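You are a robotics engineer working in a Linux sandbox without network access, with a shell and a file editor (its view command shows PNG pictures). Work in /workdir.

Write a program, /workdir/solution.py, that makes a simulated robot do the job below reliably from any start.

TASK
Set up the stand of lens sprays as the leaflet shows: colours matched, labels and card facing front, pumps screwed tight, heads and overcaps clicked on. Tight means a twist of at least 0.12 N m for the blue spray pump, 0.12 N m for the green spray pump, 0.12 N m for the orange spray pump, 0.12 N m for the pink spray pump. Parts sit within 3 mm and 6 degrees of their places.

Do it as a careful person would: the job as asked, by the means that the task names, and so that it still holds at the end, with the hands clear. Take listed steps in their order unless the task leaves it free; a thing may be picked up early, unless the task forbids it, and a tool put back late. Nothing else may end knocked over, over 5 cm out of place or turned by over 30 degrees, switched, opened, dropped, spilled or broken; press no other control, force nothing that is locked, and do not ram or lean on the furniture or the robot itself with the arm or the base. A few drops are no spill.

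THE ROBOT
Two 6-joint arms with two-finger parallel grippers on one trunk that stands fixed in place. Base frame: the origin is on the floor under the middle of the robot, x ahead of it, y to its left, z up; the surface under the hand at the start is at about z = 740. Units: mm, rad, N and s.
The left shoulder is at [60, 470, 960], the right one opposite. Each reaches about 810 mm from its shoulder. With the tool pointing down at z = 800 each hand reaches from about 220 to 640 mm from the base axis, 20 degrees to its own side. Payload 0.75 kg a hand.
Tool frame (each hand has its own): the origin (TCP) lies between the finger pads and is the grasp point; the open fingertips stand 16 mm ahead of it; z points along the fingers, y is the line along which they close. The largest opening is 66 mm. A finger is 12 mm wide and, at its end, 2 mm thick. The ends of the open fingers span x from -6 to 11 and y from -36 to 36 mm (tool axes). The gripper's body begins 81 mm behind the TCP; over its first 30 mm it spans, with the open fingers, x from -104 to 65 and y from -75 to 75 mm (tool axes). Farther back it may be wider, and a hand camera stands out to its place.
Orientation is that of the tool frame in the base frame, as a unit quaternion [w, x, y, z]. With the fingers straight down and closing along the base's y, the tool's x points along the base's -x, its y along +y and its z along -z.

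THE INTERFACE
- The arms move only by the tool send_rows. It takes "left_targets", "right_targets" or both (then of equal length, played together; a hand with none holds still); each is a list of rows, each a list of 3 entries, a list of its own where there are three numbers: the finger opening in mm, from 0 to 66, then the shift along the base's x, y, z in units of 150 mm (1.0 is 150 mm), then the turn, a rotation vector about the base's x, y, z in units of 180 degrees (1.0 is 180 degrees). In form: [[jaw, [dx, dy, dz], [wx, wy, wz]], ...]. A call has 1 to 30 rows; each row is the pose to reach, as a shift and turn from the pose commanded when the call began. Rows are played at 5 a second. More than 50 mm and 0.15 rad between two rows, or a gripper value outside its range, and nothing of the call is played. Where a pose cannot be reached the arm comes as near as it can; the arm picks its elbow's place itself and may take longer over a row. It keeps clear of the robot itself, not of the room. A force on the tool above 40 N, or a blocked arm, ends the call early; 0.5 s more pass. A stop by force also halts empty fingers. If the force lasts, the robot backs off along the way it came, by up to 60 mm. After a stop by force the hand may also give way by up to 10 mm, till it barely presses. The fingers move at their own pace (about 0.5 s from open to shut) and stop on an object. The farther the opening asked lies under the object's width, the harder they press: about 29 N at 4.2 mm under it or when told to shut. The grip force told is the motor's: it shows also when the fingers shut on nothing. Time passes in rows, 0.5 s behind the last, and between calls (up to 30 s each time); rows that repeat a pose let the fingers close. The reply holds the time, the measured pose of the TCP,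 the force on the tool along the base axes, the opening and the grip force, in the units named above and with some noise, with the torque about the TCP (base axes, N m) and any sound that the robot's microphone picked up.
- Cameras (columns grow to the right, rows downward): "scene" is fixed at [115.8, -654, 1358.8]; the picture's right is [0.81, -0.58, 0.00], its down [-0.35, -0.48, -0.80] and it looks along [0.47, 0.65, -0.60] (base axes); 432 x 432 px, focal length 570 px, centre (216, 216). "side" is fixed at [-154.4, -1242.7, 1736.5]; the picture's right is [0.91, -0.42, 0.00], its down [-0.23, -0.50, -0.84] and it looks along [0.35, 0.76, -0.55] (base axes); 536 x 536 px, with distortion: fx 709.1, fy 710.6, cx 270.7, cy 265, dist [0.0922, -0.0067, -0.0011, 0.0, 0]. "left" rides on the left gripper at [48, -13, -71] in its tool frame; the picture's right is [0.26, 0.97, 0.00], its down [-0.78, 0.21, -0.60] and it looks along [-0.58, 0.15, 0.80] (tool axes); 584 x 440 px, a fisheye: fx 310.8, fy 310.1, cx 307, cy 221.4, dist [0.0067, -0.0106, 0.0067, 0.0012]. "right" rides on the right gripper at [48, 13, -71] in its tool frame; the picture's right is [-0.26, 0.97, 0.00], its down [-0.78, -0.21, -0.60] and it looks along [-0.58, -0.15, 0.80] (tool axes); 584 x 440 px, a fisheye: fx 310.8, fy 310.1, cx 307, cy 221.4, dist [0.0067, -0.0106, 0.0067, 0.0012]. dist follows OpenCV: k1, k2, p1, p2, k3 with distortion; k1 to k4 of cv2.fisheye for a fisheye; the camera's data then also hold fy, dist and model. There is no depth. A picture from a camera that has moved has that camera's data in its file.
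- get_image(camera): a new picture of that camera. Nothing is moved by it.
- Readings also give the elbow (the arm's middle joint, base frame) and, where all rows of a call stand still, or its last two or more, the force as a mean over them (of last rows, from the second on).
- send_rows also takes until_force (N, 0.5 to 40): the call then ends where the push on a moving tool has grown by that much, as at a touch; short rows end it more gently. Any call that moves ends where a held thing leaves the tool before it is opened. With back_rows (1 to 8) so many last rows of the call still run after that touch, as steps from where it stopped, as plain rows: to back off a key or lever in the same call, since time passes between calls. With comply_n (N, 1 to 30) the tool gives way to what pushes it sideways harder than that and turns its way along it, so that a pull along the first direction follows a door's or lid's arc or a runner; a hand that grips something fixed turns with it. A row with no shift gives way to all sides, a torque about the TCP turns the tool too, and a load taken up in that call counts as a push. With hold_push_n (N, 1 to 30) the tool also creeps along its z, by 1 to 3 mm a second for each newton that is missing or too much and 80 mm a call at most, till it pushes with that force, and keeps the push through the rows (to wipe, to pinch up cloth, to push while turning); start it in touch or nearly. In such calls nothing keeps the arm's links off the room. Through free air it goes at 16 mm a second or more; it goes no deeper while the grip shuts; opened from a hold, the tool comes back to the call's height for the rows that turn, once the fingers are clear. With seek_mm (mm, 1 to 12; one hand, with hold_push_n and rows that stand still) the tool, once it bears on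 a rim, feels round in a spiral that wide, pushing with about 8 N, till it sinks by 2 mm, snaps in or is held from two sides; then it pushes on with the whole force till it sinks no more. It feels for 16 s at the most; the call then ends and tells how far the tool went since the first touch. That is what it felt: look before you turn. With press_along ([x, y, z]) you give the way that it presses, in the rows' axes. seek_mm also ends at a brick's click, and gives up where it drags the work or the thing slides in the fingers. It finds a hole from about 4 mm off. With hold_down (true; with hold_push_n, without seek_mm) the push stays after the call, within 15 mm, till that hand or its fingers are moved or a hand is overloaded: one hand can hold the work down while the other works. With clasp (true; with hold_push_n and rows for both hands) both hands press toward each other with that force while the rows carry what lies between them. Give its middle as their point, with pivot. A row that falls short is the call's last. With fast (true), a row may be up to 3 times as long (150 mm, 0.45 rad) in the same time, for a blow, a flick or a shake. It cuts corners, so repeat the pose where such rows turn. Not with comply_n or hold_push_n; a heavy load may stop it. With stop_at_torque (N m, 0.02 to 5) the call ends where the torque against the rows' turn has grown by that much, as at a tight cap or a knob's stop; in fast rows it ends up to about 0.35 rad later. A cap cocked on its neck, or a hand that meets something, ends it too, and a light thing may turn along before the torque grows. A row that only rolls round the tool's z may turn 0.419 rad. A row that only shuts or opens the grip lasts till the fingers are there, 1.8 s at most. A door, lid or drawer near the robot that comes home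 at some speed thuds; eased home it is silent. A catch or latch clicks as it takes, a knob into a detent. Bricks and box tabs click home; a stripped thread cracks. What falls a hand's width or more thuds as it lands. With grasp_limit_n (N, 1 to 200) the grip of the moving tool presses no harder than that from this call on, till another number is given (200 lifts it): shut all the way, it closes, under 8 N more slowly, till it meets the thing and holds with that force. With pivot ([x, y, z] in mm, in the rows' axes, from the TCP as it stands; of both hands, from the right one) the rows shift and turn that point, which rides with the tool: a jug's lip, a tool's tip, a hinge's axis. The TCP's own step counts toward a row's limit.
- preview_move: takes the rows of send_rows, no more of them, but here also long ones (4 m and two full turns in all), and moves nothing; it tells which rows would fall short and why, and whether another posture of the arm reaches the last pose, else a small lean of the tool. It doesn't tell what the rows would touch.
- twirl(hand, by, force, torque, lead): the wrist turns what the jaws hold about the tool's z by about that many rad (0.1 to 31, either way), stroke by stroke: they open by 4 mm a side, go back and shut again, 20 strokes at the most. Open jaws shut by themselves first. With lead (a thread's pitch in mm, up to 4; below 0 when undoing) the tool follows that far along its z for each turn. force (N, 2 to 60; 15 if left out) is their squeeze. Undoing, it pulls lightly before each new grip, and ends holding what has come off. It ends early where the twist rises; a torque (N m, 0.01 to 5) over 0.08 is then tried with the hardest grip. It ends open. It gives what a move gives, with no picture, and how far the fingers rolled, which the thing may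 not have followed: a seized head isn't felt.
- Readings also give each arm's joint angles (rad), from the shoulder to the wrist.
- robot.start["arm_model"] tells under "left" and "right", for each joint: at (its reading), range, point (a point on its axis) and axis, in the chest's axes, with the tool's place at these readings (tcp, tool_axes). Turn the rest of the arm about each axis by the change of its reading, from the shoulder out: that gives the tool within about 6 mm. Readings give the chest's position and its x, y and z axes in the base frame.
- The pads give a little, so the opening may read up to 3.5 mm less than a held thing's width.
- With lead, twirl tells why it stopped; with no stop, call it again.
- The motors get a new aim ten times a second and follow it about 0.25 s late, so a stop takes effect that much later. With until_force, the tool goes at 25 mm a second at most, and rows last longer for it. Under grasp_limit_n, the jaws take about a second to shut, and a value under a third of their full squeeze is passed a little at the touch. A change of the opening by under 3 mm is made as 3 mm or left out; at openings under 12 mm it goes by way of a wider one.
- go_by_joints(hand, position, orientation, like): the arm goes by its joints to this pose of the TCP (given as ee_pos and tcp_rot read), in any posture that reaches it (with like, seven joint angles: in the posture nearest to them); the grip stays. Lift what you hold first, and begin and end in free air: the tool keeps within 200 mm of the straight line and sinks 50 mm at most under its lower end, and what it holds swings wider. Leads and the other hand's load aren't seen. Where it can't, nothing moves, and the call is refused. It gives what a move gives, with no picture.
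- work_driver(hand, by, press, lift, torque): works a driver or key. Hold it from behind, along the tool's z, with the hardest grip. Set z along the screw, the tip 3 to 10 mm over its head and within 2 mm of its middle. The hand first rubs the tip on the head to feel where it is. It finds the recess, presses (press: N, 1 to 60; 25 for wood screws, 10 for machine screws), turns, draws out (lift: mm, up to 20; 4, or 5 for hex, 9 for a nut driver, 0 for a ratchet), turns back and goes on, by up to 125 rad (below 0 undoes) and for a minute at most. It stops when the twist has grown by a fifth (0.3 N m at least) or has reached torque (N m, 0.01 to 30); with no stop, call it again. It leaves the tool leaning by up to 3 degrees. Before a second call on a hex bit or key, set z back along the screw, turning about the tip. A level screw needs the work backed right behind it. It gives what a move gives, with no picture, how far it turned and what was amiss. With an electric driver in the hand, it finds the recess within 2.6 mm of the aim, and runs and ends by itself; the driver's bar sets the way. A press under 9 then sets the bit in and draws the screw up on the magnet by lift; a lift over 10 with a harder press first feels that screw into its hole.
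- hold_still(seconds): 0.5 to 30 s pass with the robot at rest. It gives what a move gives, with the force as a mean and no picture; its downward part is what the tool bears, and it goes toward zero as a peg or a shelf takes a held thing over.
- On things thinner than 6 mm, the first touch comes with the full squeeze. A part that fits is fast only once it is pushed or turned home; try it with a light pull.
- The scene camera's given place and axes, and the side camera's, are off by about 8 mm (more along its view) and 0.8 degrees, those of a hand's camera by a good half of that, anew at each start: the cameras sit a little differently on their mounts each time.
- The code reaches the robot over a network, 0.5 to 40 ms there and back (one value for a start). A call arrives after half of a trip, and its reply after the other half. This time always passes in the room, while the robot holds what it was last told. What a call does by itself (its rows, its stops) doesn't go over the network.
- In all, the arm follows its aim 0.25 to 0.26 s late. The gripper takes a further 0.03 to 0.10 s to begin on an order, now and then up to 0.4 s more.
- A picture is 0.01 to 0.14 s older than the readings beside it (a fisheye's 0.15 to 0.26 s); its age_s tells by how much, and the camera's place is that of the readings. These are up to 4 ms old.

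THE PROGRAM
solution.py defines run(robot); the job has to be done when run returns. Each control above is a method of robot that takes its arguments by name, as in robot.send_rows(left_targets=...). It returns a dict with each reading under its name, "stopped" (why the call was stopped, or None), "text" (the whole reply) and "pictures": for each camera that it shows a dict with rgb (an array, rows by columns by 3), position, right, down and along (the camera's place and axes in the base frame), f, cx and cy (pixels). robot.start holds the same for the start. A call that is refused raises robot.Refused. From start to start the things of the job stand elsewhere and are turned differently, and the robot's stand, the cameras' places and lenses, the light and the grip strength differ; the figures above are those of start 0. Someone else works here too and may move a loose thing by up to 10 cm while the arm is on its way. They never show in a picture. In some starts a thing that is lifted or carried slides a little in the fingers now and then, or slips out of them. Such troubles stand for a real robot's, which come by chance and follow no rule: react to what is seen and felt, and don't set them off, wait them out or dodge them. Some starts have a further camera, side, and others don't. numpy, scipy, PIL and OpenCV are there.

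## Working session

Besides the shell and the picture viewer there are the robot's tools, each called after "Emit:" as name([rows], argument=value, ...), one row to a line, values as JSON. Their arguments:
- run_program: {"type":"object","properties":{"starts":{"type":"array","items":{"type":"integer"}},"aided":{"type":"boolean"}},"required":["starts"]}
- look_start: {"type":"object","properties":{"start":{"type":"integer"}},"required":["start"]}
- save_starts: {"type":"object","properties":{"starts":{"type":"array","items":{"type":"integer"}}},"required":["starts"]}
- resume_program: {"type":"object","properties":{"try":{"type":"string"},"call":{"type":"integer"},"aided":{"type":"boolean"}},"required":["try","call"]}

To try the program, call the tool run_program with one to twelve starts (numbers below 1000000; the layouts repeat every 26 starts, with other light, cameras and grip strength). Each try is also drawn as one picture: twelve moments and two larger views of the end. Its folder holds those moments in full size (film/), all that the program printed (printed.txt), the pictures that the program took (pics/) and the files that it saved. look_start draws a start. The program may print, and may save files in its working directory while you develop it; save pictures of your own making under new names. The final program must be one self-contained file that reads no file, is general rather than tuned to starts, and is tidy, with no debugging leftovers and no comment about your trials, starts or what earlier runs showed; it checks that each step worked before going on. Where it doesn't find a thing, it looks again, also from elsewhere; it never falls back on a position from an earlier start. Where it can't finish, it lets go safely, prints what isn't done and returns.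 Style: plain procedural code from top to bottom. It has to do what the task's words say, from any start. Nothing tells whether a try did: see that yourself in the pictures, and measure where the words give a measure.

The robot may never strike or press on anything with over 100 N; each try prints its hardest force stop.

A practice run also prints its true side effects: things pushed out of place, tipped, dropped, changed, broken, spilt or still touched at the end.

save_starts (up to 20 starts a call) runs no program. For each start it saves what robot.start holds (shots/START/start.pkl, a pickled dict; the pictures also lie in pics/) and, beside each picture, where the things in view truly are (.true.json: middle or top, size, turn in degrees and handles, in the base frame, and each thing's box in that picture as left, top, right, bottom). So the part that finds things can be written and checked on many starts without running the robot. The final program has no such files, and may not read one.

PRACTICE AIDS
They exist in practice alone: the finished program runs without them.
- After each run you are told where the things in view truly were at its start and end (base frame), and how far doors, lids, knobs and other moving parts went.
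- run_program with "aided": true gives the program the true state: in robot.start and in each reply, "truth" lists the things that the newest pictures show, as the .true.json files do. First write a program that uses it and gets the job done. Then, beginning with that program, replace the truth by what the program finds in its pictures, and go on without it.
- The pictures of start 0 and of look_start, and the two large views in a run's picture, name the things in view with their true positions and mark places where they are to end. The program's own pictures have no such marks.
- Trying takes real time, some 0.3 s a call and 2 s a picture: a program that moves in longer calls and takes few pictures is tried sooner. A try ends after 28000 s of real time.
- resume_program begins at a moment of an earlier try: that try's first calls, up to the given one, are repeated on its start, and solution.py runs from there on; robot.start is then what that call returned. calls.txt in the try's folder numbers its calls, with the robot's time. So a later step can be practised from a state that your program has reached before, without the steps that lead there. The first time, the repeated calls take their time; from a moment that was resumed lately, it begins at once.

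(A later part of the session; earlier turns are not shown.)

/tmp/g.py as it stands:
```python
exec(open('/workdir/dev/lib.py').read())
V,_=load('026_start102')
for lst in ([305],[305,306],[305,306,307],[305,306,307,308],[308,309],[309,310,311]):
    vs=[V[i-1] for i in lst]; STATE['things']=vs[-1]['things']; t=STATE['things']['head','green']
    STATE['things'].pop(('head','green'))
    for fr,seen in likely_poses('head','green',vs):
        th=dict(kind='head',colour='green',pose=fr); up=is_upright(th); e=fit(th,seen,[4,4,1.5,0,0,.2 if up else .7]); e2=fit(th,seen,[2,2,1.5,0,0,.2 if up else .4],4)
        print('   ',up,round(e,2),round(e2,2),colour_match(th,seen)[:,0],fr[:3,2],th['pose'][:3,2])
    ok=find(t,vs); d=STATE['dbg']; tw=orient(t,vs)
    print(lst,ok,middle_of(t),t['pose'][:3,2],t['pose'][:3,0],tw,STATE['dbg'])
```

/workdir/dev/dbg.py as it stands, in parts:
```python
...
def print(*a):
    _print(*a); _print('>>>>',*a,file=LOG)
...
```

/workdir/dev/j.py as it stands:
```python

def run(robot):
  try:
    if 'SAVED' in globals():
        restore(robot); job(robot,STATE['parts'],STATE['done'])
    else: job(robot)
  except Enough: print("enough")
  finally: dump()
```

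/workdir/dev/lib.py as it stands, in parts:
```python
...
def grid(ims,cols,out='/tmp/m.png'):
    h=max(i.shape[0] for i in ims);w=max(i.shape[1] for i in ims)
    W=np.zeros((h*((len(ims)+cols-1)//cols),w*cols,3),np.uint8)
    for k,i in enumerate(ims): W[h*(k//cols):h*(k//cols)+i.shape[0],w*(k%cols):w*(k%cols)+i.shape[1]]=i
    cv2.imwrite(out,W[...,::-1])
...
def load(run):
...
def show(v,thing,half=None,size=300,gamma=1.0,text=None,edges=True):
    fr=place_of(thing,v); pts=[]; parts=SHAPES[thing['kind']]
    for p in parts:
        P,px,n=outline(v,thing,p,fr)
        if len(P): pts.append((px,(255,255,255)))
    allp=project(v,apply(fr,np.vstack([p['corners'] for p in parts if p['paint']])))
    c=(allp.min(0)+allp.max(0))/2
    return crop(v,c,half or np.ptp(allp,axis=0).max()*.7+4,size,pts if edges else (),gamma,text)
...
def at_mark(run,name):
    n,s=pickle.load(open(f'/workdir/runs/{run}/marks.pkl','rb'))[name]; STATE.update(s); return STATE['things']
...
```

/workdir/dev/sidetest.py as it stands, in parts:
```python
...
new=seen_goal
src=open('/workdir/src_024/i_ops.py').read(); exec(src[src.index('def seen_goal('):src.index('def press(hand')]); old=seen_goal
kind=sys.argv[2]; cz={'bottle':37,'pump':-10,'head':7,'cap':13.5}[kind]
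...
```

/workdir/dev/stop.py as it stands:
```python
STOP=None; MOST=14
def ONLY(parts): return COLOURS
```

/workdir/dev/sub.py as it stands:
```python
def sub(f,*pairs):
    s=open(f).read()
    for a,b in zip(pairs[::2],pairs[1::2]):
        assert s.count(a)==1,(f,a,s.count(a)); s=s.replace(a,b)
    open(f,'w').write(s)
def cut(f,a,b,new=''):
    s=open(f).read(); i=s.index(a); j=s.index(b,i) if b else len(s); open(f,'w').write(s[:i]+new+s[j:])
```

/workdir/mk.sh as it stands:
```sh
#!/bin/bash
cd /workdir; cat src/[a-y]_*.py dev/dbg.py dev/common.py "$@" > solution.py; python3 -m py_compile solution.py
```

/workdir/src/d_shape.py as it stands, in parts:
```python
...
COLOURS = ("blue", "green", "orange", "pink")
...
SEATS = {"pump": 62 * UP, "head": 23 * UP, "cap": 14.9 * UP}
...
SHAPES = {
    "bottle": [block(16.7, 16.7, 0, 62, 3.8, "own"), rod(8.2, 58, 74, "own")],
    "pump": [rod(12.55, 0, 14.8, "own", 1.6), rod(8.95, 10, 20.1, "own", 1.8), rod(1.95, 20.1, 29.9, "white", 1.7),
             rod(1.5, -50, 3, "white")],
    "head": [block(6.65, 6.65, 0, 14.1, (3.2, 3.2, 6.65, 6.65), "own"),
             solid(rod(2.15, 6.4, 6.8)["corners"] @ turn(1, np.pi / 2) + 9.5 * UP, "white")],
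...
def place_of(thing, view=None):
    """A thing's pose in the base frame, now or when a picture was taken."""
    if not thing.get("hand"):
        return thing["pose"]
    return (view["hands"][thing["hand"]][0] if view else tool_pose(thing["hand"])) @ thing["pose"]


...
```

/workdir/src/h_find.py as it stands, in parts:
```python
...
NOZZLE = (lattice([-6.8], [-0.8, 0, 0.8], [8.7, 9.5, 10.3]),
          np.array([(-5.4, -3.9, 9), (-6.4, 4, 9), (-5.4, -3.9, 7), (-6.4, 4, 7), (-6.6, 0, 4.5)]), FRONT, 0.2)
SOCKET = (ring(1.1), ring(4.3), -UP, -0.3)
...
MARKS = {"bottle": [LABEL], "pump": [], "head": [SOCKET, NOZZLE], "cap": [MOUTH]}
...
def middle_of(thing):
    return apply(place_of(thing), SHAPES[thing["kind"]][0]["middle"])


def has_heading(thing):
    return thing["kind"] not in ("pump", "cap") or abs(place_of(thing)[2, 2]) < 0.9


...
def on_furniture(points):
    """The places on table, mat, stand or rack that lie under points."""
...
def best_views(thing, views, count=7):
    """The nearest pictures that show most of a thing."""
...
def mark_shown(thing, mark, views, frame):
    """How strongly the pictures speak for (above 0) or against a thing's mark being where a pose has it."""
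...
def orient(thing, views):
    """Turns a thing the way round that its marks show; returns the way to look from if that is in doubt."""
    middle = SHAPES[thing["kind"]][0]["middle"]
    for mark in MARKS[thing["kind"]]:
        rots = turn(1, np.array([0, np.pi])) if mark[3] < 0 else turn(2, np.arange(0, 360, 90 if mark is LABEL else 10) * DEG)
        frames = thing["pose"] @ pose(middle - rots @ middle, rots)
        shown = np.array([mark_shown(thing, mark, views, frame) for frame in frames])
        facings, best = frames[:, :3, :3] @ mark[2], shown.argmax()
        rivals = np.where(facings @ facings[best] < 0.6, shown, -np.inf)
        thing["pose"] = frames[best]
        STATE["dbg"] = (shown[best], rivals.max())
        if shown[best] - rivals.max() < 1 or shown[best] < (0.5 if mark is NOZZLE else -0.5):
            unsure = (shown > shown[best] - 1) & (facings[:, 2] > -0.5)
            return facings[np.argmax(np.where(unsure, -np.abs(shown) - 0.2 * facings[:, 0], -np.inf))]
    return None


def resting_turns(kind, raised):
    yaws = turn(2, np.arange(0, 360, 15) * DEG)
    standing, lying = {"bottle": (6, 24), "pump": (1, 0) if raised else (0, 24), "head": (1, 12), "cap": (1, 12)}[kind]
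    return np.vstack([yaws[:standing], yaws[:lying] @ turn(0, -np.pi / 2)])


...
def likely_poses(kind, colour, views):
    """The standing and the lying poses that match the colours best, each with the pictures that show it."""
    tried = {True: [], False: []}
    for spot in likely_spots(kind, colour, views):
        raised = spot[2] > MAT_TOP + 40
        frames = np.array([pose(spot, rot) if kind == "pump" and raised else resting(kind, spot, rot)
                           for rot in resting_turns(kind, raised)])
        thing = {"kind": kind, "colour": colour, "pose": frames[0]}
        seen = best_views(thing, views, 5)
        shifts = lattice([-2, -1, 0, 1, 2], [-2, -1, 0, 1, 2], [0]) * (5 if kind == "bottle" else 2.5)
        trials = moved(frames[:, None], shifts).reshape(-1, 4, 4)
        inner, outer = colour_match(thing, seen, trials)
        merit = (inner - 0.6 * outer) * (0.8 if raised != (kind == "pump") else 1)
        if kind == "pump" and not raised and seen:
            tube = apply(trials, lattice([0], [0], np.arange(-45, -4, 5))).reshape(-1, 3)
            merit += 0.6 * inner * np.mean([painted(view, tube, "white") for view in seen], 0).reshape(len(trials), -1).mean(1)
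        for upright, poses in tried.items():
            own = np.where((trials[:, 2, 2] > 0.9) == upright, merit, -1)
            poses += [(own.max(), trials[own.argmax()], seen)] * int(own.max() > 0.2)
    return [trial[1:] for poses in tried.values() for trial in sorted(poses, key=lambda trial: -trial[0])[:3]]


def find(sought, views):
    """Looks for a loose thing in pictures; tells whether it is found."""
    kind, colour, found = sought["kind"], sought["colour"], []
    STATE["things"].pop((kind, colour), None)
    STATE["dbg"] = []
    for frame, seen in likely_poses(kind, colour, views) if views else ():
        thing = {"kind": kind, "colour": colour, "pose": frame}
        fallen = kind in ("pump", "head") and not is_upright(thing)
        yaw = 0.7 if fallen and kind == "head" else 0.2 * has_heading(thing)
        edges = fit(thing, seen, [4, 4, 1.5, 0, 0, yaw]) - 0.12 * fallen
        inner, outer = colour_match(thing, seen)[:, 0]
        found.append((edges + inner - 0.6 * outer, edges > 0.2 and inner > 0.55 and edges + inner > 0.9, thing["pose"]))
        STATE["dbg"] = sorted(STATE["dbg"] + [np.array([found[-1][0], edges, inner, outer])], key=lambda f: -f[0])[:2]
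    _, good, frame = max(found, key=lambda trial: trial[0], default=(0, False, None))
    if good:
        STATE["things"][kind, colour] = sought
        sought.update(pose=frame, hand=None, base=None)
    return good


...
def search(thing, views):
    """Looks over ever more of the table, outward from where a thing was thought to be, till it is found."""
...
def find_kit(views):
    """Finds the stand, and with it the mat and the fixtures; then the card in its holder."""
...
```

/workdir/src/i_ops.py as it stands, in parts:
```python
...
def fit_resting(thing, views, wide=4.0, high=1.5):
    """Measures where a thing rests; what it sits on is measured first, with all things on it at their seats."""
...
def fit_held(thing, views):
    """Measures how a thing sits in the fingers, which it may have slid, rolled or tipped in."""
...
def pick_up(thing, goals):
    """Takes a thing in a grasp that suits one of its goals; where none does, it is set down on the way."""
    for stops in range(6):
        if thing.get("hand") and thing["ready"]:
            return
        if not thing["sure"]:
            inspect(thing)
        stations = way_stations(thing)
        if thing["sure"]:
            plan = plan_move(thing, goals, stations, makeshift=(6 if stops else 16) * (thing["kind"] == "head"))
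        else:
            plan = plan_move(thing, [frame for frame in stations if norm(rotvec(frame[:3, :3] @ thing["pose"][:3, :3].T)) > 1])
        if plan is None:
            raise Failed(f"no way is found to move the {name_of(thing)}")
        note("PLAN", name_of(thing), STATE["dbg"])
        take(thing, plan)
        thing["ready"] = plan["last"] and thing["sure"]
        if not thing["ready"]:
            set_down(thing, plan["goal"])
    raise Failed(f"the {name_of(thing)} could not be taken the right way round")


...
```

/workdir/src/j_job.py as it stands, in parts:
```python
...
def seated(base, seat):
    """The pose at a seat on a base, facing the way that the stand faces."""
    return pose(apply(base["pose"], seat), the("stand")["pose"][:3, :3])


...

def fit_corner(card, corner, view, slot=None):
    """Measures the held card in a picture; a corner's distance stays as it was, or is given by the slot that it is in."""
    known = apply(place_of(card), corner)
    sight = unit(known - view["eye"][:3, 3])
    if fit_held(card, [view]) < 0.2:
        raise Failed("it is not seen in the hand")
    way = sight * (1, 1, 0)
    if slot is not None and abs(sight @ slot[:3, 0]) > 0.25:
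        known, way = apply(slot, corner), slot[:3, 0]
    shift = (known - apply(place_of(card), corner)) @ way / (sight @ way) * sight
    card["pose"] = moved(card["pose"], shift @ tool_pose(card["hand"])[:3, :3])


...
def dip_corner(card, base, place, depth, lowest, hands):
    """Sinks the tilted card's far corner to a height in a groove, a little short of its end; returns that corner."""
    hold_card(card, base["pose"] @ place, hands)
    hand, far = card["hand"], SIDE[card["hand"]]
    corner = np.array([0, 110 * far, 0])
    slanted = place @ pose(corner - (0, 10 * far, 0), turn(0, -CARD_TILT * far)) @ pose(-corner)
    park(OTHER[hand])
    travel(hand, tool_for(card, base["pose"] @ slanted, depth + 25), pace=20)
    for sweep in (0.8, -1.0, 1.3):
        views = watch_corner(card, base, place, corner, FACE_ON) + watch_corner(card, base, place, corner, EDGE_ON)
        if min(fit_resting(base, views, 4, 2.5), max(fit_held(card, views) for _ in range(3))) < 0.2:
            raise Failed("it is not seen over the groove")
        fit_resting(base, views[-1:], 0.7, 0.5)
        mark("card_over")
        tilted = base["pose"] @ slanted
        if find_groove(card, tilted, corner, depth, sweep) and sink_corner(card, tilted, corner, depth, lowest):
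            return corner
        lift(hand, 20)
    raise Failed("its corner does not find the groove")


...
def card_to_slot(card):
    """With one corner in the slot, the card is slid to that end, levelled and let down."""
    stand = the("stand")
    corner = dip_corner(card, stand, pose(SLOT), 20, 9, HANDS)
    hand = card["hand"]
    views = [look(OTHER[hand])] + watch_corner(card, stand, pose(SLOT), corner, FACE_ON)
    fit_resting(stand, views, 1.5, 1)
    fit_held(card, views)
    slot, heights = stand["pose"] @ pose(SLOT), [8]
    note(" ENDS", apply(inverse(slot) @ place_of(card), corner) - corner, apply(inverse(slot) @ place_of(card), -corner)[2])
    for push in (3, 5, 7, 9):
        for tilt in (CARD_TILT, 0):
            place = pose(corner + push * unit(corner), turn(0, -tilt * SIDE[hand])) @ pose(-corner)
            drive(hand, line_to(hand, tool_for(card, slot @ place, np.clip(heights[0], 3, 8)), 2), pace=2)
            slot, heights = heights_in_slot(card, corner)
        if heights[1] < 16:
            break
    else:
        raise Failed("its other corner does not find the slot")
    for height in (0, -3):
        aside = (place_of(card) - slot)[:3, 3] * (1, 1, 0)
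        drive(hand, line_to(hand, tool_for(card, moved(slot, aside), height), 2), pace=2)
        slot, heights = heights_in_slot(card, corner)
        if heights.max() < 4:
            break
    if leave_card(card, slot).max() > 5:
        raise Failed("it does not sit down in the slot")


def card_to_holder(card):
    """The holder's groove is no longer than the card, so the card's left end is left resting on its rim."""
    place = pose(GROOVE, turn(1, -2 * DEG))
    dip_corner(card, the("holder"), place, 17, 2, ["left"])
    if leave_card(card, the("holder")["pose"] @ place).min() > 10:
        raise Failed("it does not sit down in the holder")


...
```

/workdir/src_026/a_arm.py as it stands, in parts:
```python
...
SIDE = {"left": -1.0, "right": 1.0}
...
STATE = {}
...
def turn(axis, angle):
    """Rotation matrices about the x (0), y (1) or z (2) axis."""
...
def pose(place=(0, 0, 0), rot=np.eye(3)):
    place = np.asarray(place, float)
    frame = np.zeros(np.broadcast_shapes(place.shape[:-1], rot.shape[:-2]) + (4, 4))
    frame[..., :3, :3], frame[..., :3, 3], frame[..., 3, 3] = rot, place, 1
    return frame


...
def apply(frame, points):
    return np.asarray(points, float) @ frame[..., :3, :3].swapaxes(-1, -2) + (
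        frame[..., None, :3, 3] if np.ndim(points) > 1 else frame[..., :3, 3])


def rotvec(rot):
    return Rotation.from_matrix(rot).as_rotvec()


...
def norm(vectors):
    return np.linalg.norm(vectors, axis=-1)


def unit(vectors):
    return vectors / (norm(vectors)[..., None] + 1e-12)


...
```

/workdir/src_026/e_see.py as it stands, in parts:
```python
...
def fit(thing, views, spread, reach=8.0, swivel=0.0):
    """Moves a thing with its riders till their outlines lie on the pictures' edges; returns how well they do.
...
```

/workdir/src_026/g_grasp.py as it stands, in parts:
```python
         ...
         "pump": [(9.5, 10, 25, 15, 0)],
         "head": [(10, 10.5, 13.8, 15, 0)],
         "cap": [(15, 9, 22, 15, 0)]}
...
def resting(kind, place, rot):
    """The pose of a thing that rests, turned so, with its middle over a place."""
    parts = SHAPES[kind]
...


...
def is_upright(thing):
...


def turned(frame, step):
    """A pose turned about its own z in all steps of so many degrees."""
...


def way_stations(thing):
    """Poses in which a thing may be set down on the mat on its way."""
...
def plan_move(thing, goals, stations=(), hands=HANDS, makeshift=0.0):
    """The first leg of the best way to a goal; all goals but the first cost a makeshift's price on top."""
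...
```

```bash
cd /workdir; cat > /tmp/g2.py <<'EOF'
exec(open('/workdir/dev/lib.py').read())
V,_=load('026_start102')
lst=[305,306,307,308,309,310,311]
vs=[V[i-1] for i in lst]; STATE['things']=vs[-1]['things']; t=STATE['things']['head','green']
find(t,vs[:4]); ims=[]; p=t['pose']
for v in vs:
    t['pose']=p; q=fit(t,[v],[2,2,1,0,0,.1],4); ims.append(show(v,t,text='%.2f'%q,gamma=.8))
grid(ims,4)
EOF
python3 /tmp/g2.py; grep -h "rest fit .* head" runs/026_start9*/log.txt | awk '{print $6}' | head -60 | tr '\n' ' '
```

```text
0.82 0.57 0.49 0.57 0.68 0.56 0.55 0.65 0.62 0.83 0.75 0.68 0.58 0.61 0.64 0.32 0.74 0.65 0.63 0.61 0.61 0.59 0.59 0.53 0.52 0.52 0.51 0.68 0.64 0.58 0.57 0.56 0.75 0.72 0.72 0.67 0.65 0.63 0.63 0.59 0.57 0.83 0.76 0.77 0.75 0.75 0.64 0.54 0.52 0.65 0.65 0.73 0.65 0.59 0.56 0.11 0.65 0.57 0.62 0.63 
```

View /tmp/m.png

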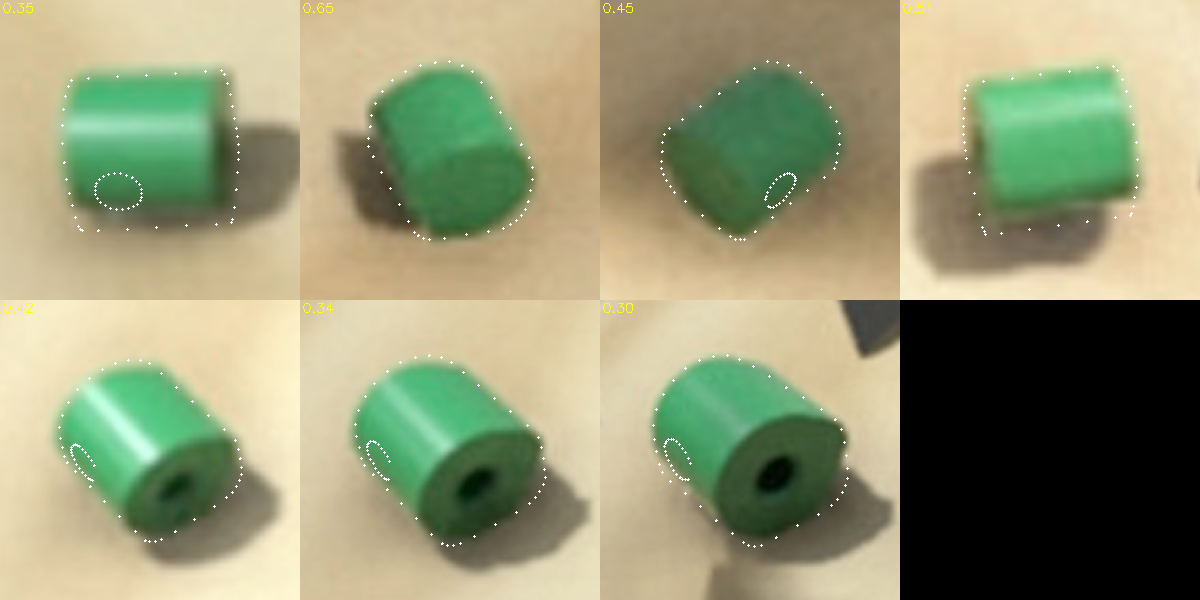

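```bash
cd /workdir/src; cat > /tmp/e4.py <<'EOF'
exec(open('/workdir/dev/sub.py').read())
sub('h_find.py','yaws[:lying] @ turn(0, -np.pi / 2)','yaws[:lying] @ turn(1, -np.pi / 2)',
'''    """The standing and the lying poses that match the colours best, each with the pictures that show it."""
    tried = {True: [], False: []}
''','''    """For each way of resting, the poses that match the colours best, with the pictures that show them."""
    tried = [[], [], [], []]
''',
'''        for upright, poses in tried.items():
            own = np.where((trials[:, 2, 2] > 0.9) == upright, merit, -1)
''','''        ways = np.where(trials[:, 2, 2] > 0.9, 3, np.digitize(trials[:, 0, 2], (-0.6, 0.6)) * (kind == "head"))
        for way, poses in enumerate(tried):
            own = np.where(ways == way, merit, -1)
''','for poses in tried.values() for','for poses in tried for',
'''    for mark in MARKS[thing["kind"]]:
''','''    for mark in MARKS[thing["kind"]]:
        if mark is NOZZLE and not is_upright(thing):
            break
''','yaw = 0.7 if fallen','yaw = 0.5 if fallen')
sub('i_ops.py','''        stations = way_stations(thing)
        if thing["sure"]:
            plan = plan_move(thing, goals, stations, makeshift=(6 if stops else 16) * (thing["kind"] == "head"))
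        else:
            plan = plan_move(thing, [frame for frame in stations if norm(rotvec(frame[:3, :3] @ thing["pose"][:3, :3].T)) > 1])
''','''        stations, fallen = way_stations(thing), thing["kind"] == "head" and not is_upright(thing)
        if not thing["sure"]:
            plan = plan_move(thing, [frame for frame in stations if norm(rotvec(frame[:3, :3] @ thing["pose"][:3, :3].T)) > 1])
        elif fallen:
            plan, thing["sure"] = plan_move(thing, [frame for frame in stations if frame[2, 2] > 0.9], stations), False
        else:
            plan = plan_move(thing, goals, stations, makeshift=(6 if stops else 16) * (thing["kind"] == "head"))
''')
sub('g_grasp.py','"head": [(10, 10.5, 13.8, 15, 0)]','"head": [(10, 10.5, 13.8, 15, 0), (7, 12.5, 13.8, 90, 20)]')
EOF
python3 /tmp/e4.py; cd ..; sed -i 's/else .7\]/else .5]/' /tmp/g.py; python3 /tmp/g.py | grep -v "^    "; cat > /tmp/g3.py <<'EOF'
exec(open('/workdir/dev/lib.py').read())
V,_=load('026_start102'); T=at_mark('026_start102','head_green')
vs=[V[i-1] for i in (305,306,307,308)]; t=T['head','green']; t0=time.time()
g=turned(seated(T['pump','green'],SEATS['head']),15)
print(plan_move(t,g,way_stations(t),makeshift=16) is not None,STATE['dbg'],time.time()-t0)
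find(t,vs); print(orient(t,vs)); p=t['pose']
for fr in (p,resting('head',on_furniture(middle_of(t)[None])[0],turn(0,np.pi))):
    t['pose']=fr; st=way_stations(t); t0=time.time()
    print(plan_move(t,[f for f in st if f[2,2]>.9],st) is not None,STATE['dbg'],time.time()-t0)
EOF
python3 /tmp/g3.py
```

```text
[305] True [366.17   6.23 757.99] [ 0.82 -0.57 -0.  ] [ 0. -0.  1.] [-0.82  0.57  0.  ] (np.float64(0.0), np.float64(-0.0005088121341609539))
[305, 306] True [366.98   7.66 757.27] [-0.8  0.6  0. ] [-0.  0. -1.] None (np.float64(-0.019243443058066315), np.float64(-1.520395004534557))
[305, 306, 307] True [367.39   7.97 757.87] [-0.79  0.62  0.  ] [ 0.  0. -1.] None (np.float64(-0.044347291634519795), np.float64(-2.701022378526048))
[305, 306, 307, 308] True [367.46   7.98 757.77] [-0.78  0.62  0.  ] [ 0.  0. -1.] None (np.float64(-0.06384202298233568), np.float64(-2.6923454287105697))
[308, 309] True [367.     7.94 757.33] [-0.78  0.63  0.  ] [ 0.  0. -1.] [-0.78  0.63  0.  ] (np.float64(0.22205360378845024), np.float64(0.0))
[309, 310, 311] True [366.28   8.71 756.81] [-0.78  0.62 -0.  ] [ 0. -0. -1.] None (np.float64(7.420108919345677), np.float64(0.0))
True ([('left', np.float64(10.0), [([-30.0, 55.0], '', 0.0), ([-31.0, 55.0], '', 0.0)])], 0) 0.488292932510376
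None
True ([('left', np.float64(7.0), [([-39.0, 45.0], 'F', 17.0), ([-90.0, 45.0], '', 12.0)])], 0) 10.981568574905396
True ([('left', np.float64(7.0), [([-0.0, 50.0], '', 11.6), ([-120.0, 40.0], 'F', 15.6)]), ('left', np.float64(7.0), [([60.0, 45.0], 'F', 15.1), ([-90.0, 45.0], '', 12.0)])], 0) 22.380422592163086
```

```bash
cd /workdir; sed -i 's/rots = turn(1, np.array(\[0, np.pi\]))/rots = turn(0, np.array([0, np.pi]))/' src/h_find.py; cat > /tmp/ft.py <<'EOF'
exec(open('/workdir/dev/lib.py').read())
for run in sys.argv[1:]:
    V,tr=load(run); V=V[:22]; t0=time.time()
    find_kit(V); th=STATE['things']; o=[]
    for kind in ('bottle','pump','cap','head'):
        for c in COLOURS:
            t=dict(kind=kind,colour=c)
            if not find(t,V): o.append(f'MISSING {c} {kind}'); continue
            if kind=='head':
                d=STATE['dbg']; up=is_upright(t); m=SHAPES['head'][0]['middle']; r=turn(0,np.pi)
                s=mark_shown(t,SOCKET,best_views(t,V),t['pose']@pose(m-r@m,r))
                o.append('%s%.2f/%.2f s%.1f'%('' if up else 'LYING',d[0][0],d[-1][0],s))
    print(run,' | '.join(o),round(time.time()-t0),flush=True)
EOF
ls runs | grep -E "^02[56]_" | xargs -n 12 -P 2 env OMP_NUM_THREADS=1 timeout 560 python3 /tmp/ft.py
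```

```text
025_start52 MISSING green bottle | 1.42/0.84 s-6.4 | 1.66/1.09 s-6.2 | 1.38/0.99 s-6.4 | 1.33/1.00 s-6.0 30
026_start100 MISSING orange bottle | 1.32/0.78 s-7.0 | 1.48/1.01 s-6.3 | 1.30/0.97 s-7.0 | 1.28/1.00 s-6.4 30
026_start102 1.36/0.89 s-6.3 | 1.54/1.09 s-6.3 | 1.23/0.89 s-6.8 | 1.27/0.95 s-6.0 29
025_start58 1.07/0.74 s-5.7 | 1.39/1.00 s-5.4 | 1.04/0.70 s-5.8 | 1.28/0.97 s-5.6 30
026_start67 1.28/0.88 s-6.0 | 1.32/1.08 s-5.2 | 1.37/1.07 s-6.3 | 1.31/1.10 s-5.5 28
025_start64 1.45/1.00 s-6.9 | 1.56/1.14 s-6.1 | 1.29/0.90 s-6.4 | 1.49/1.08 s-6.2 28
026_start79 MISSING pink bottle | 1.49/0.89 s-6.9 | 1.37/1.13 s-6.7 | 1.42/0.98 s-7.1 | 1.33/0.87 s-6.5 26
025_start65 1.12/0.67 s-6.7 | 1.17/0.82 s-6.7 | 1.10/0.87 s-7.3 | 1.09/0.83 s-6.7 26
026_start81 MISSING pink bottle | 1.54/1.01 s-6.9 | 1.34/1.07 s-6.1 | 1.40/0.93 s-6.9 | 1.37/0.95 s-6.3 24
025_start66 1.43/0.89 s-6.2 | 1.27/0.90 s-5.4 | 0.95/0.68 s-5.7 | 1.36/0.91 s-5.4 26
026_start84 1.23/0.86 s-5.4 | 1.52/1.03 s-5.6 | 1.12/0.83 s-6.1 | 1.36/1.05 s-5.7 28
025_start67 1.30/0.98 s-6.0 | 1.34/1.08 s-5.2 | 1.43/1.07 s-6.3 | 1.28/1.09 s-5.5 28
026_start85 MISSING green bottle | 1.19/0.70 s-6.5 | 1.44/0.95 s-6.1 | 1.27/1.05 s-6.8 | 1.11/0.92 s-5.9 29
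025_start68 1.12/0.75 s-6.6 | 1.30/1.13 s-6.8 | 1.32/1.01 s-7.4 | 1.22/0.92 s-6.6 31
026_start89 MISSING pink bottle | 1.38/0.79 s-6.8 | 1.50/1.00 s-6.3 | 1.31/0.94 s-7.3 | 1.33/1.12 s-6.7 32
025_start69 1.00/0.85 s-7.0 | 1.39/0.99 s-6.3 | 1.13/0.74 s-7.5 | 1.10/0.89 s-6.9 31
026_start91 1.38/0.83 s-7.0 | 1.31/0.91 s-6.5 | 1.18/0.79 s-7.4 | 1.17/0.89 s-6.7 29
025_start70 MISSING green bottle | 1.35/0.90 s-6.2 | 1.54/1.13 s-6.0 | 1.26/0.88 s-6.4 | 1.27/0.88 s-5.4 27
026_start92 1.39/1.06 s-6.3 | 1.28/1.07 s-5.3 | 1.17/0.90 s-5.9 | 1.38/0.91 s-5.5 30
025_start71 1.25/0.78 s-6.2 | 1.52/1.02 s-5.3 | 1.25/0.88 s-4.9 | 1.19/0.94 s-5.2 28
025_start74 MISSING orange bottle | 1.25/0.85 s-6.6 | 1.51/1.06 s-6.2 | 1.20/1.13 s-6.8 | 1.30/0.99 s-6.5 30
026_start94 1.12/0.79 s-6.9 | 1.26/1.12 s-6.7 | 1.27/0.91 s-7.5 | 1.20/0.99 s-6.7 32
026_start95 1.01/0.86 s-6.9 | 1.48/1.00 s-6.4 | 1.03/0.70 s-7.3 | 1.09/0.91 s-6.9 29
025_start76 1.31/0.81 s-5.3 | 1.61/1.15 s-6.0 | 1.19/0.90 s-6.6 | 1.35/0.99 s-5.9 30
```

```bash
cd /workdir/src; cat > /tmp/e5.py <<'EOF'
exec(open('/workdir/dev/sub.py').read())
sub('h_find.py','''        fallen = kind in ("pump", "head") and not is_upright(thing)
        yaw = 0.5 if fallen and kind == "head" else 0.2 * has_heading(thing)
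        edges = fit(thing, seen, [4, 4, 1.5, 0, 0, yaw]) - 0.12 * fallen
''','''        lying = not is_upright(thing)
        yaw = 0.5 if lying and kind == "head" else 0.2 * has_heading(thing)
        edges = fit(thing, seen, [4, 4, 1.5, 0, 0, yaw]) - doubt * lying
''','''    STATE["things"].pop((kind, colour), None)
    STATE["dbg"] = []
''','''    doubt = {"pump": 0.12, "head": 0.12 if "home" in sought else 0.3}.get(kind, 0)
    STATE["things"].pop((kind, colour), None)
    STATE["dbg"] = []
''','''    """Looks for a loose thing in pictures; tells whether it is found."""''','''    """Looks for a loose thing in pictures; tells whether it is found. Pumps and heads mostly stand."""''')
EOF
python3 /tmp/e5.py; cd ..; ./mk.sh dev/stop.py dev/j.py; python3 dev/names.py; python3 /tmp/g.py | grep -v "^    " | cut -c1-90; for d in runs/024_*; do s=${d##*start}; echo -n "$s:$((s%26)) "; done; echo; ls runs | sed 's/.*start//' | sort -n | uniq | tr '\n' ' '; df -h /workdir | tail -1; cat dev/dbg.py
```

```text
unused {'total'} in colour_match
UNDEFINED ['SAVED'] in restore
unused {'parts'} in ONLY
unused globals ['aided_world', 'run', 'time']
[305] True [366.17   6.23 757.99] [ 0.82 -0.57 -0.  ] [ 0. -0.  1.] [-0.82  0.57  0.  ] (n
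[305, 306] True [366.98   7.66 757.27] [-0.8  0.6  0. ] [ 0. -0.  1.] None (np.float64(-0.
[305, 306, 307] True [367.39   7.97 757.87] [-0.79  0.62  0.  ] [-0. -0.  1.] None (np.flo
[305, 306, 307, 308] True [367.46   7.98 757.77] [-0.78  0.62  0.  ] [-0. -0.  1.] None (n
[308, 309] True [367.     7.94 757.33] [-0.78  0.63  0.  ] [-0. -0.  1.] [-0.78  0.63  0. 
[309, 310, 311] True [366.28   8.71 756.81] [-0.78  0.62 -0.  ] [-0.  0.  1.] None (np.flo
26:0 32:6 35:9 36:10 38:12 41:15 44:18 45:19 46:20 47:21 49:23 51:25 
0 1 2 3 4 5 6 7 8 9 11 13 14 15 18 20 22 24 25 26 32 35 36 38 41 44 45 46 47 49 51 52 58 64 65 66 67 68 69 70 71 74 76 79 81 84 85 89 91 92 94 95 100 102 /dev/vda        252G  3.6G   78G   5% /
import pickle, time, copy, base64, zlib
np.set_printoptions(precision=2, suppress=True, linewidth=170)
STEERS=[]; VIEWS=[]; TEXTS=[]; MARKS={}; BASE=[0]; TRUTH=[None]
_look=look
def look(hand):
    v=_look(hand); v['things']=copy.deepcopy(STATE['things']); v['truth']=TRUTH[0]; VIEWS.append(dict(v,rgb=None,call=BASE[0]+len(TEXTS),jpg=cv2.imencode('.jpg',v['rgb'],[cv2.IMWRITE_JPEG_QUALITY,93,cv2.IMWRITE_JPEG_SAMPLING_FACTOR,cv2.IMWRITE_JPEG_SAMPLING_FACTOR_444])[1])); v.pop('things'); v.pop('truth'); return v
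def snapshot():
    s={k:v for k,v in STATE.items() if k not in('robot','dbg','views')}; s['lens']={h:dict(v,rgb=np.zeros((440,584,0))) for h,v in s.get('lens',{}).items()}; s['reading']={k:v for k,v in s['reading'].items() if k!='pictures'}
    return copy.deepcopy(s)
def mark(name):
    MARKS[name]=(BASE[0]+len(TEXTS),snapshot()); note('MARK',name,MARKS[name][0])
def dump():
    LOG.flush()
    for i in range(0,len(VIEWS),200): pickle.dump(VIEWS[i:i+200],open('v%04d.pkl'%i,'wb'))
    pickle.dump((None,snapshot(),STATE['robot'].start.get('truth')),open('views.pkl','wb')); pickle.dump(STEERS,open('steers.pkl','wb'))
    pickle.dump(TEXTS,open('texts.pkl','wb')); mark('end'); pickle.dump(MARKS,open('marks.pkl','wb'))
_print=print; LOG=open('log.txt','w'); TROUBLES=[0]
class Enough(Exception): pass
def print(*a):
    _print(*a); _print('>>>>',*a,file=LOG)
def note(*a):
    _print('%4d'%len(VIEWS),*[str(x).replace('np.float64','').replace('np.int64','') if not isinstance(x,float) else round(x,2) for x in a],file=LOG); LOG.flush()
    if a[0]=='TROUBLE':
        TROUBLES[0]+=1
        if TROUBLES[0]>=MOST: raise Enough()
_call=call
def call(name,**k):
    r=_call(name,**k); TEXTS.append((name,r['text'])); TRUTH[0]=r.get('truth')
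    extra=[l for l in r['text'].split('\n') if not l.startswith(('stops so far','clock','left_','right_','chest','left joints','right joints'))]
    if extra and name!='get_image' and name!='go_by_joints': note('  SAID',' | '.join(extra)[:200])
    return r
def restore(robot):
    n,s=pickle.loads(zlib.decompress(base64.b64decode(SAVED))); STATE['snaps']=0; STATE.update(s); STATE['robot']=robot; BASE[0]=n
    if not STATE.get('lens'): STATE['lens']={h:look(h) for h in HANDS}
    return STATE['things']
```

```bash
cd /workdir; cat > /tmp/sk.py <<'EOF'
exec(open('/workdir/dev/lib.py').read())
import re
for d in sorted(glob.glob('/workdir/runs/02[56]_*')):
    run=d.split('/')[-1]; L=open(d+'/log.txt').read().split('\n'); items=[]; on=False
    for l in L:
        if ' SINK' in l: on=True; items.append([])
        elif on and (m:=re.search(r'^ *(\d+) +corner \[(.*?)\]',l)): items[-1].append((int(m[1]),np.array(m[2].split(),float)))
        elif on and re.search('ENDS|MISS card|>>>>',l): on=False
    if not items: continue
    V,_=load(run); o=[]
    for it in items:
        if not it: continue
        i,miss=it[-1]; v=V[i-1]; T=v['things']; c=T['card',None]; corner=np.array([0,110*SIDE[c['hand']],0])
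        s=unit(apply(place_of(c,v),corner)-v['eye'][:3,3])@T['stand',None]['pose'][:3,:3]
        o.append('s(%.2f %.2f) x%.1f h%.1f->%.1f'%(s[0],s[2],miss[0],miss[2],miss[2]-miss[0]/s[0]*s[2]))
    print(run,' | '.join(o),flush=True)
EOF
python3 /tmp/sk.py
```

```text
025_start52 s(0.32 -0.48) x1.4 h1.3->3.4 | s(0.30 -0.62) x0.6 h10.3->11.6
025_start58 s(0.35 -0.46) x-0.4 h9.7->9.2
025_start64 s(0.33 -0.48) x0.8 h8.9->10.0
025_start65 s(0.28 -0.62) x0.3 h9.9->10.6
025_start66 s(0.32 -0.47) x-0.1 h13.2->13.1 | s(0.35 -0.47) x0.3 h10.2->10.6
025_start68 s(0.32 -0.64) x4.3 h6.0->14.6
025_start69 s(0.32 -0.62) x1.5 h9.4->12.2
025_start70 s(0.35 -0.49) x1.7 h1.4->3.7 | s(0.35 -0.44) x2.5 h8.2->11.4
025_start71 s(0.37 -0.46) x3.3 h12.7->16.9 | s(0.34 -0.44) x2.9 h9.0->12.7 | s(0.32 -0.48) x-0.6 h8.6->7.6
025_start74 s(0.34 -0.49) x1.4 h2.2->4.2 | s(0.32 -0.62) x0.2 h9.1->9.5
025_start76 s(0.34 -0.52) x0.4 h4.4->5.0
026_start100 s(0.31 -0.50) x2.4 h0.4->4.3 | s(0.26 -0.63) x1.4 h9.5->12.7
026_start102 s(0.32 -0.50) x0.3 h8.9->9.3
026_start67 s(0.35 -0.49) x2.9 h14.3->18.5
026_start79 s(0.43 -0.64) x9.2 h2.6->16.4
026_start81 s(0.32 -0.50) x1.4 h2.8->5.0 | s(0.27 -0.64) x1.2 h7.0->9.7
026_start84 s(0.30 -0.43) x2.6 h6.4->10.1
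026_start85 s(0.36 -0.48) x7.8 h7.8->18.3 | s(0.36 -0.47) x-0.2 h9.9->9.7
026_start89 s(0.51 -0.48) x0.3 h1.8->2.1 | s(0.53 -0.46) x-1.4 h3.3->2.1
026_start91 s(0.28 -0.63) x-0.2 h7.5->7.0
026_start92 s(0.34 -0.46) x0.8 h9.0->10.2 | s(0.36 -0.49) x0.5 h9.0->9.7
026_start94 s(0.30 -0.62) x1.1 h8.5->10.8
026_start95 s(0.29 -0.62) x0.2 h9.7->10.2
```

```bash
cd /workdir/src; cat > /tmp/e6.py <<'EOF'
exec(open('/workdir/dev/sub.py').read())
sub('j_job.py','place, 17, 2, ["left"]','place, 17, 3, ["left"]',
'min(fit_resting(base, views, 4, 2.5), max(fit_held(card, views) for _ in range(3))) < 0.2','fit_over_groove(card, base, views, 4, 2.5) < 0.2',
'''    fit_resting(stand, views, 1.5, 1)
    fit_held(card, views)
''','''    fit_over_groove(card, stand, views, 1.5, 1)
''','''def fit_corner(''','''def fit_over_groove(card, base, views, wide, high):
    """Measures the held card and the base under it in pictures from two sides."""
    return min(fit_resting(base, views, wide, high), max(fit_held(card, views) for _ in range(3)))


def fit_corner(''')
EOF
python3 /tmp/e6.py; cd ..; echo 'STOP=None; MOST=16
def ONLY(parts): return COLOURS
' > dev/stop.py; ./mk.sh dev/stop.py dev/j.py; python3 dev/names.py; rm -rf src_027; cp -r src src_027
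```

```text
unused {'total'} in colour_match
UNDEFINED ['SAVED'] in restore
unused {'parts'} in ONLY
unused globals ['aided_world', 'run', 'time']
```

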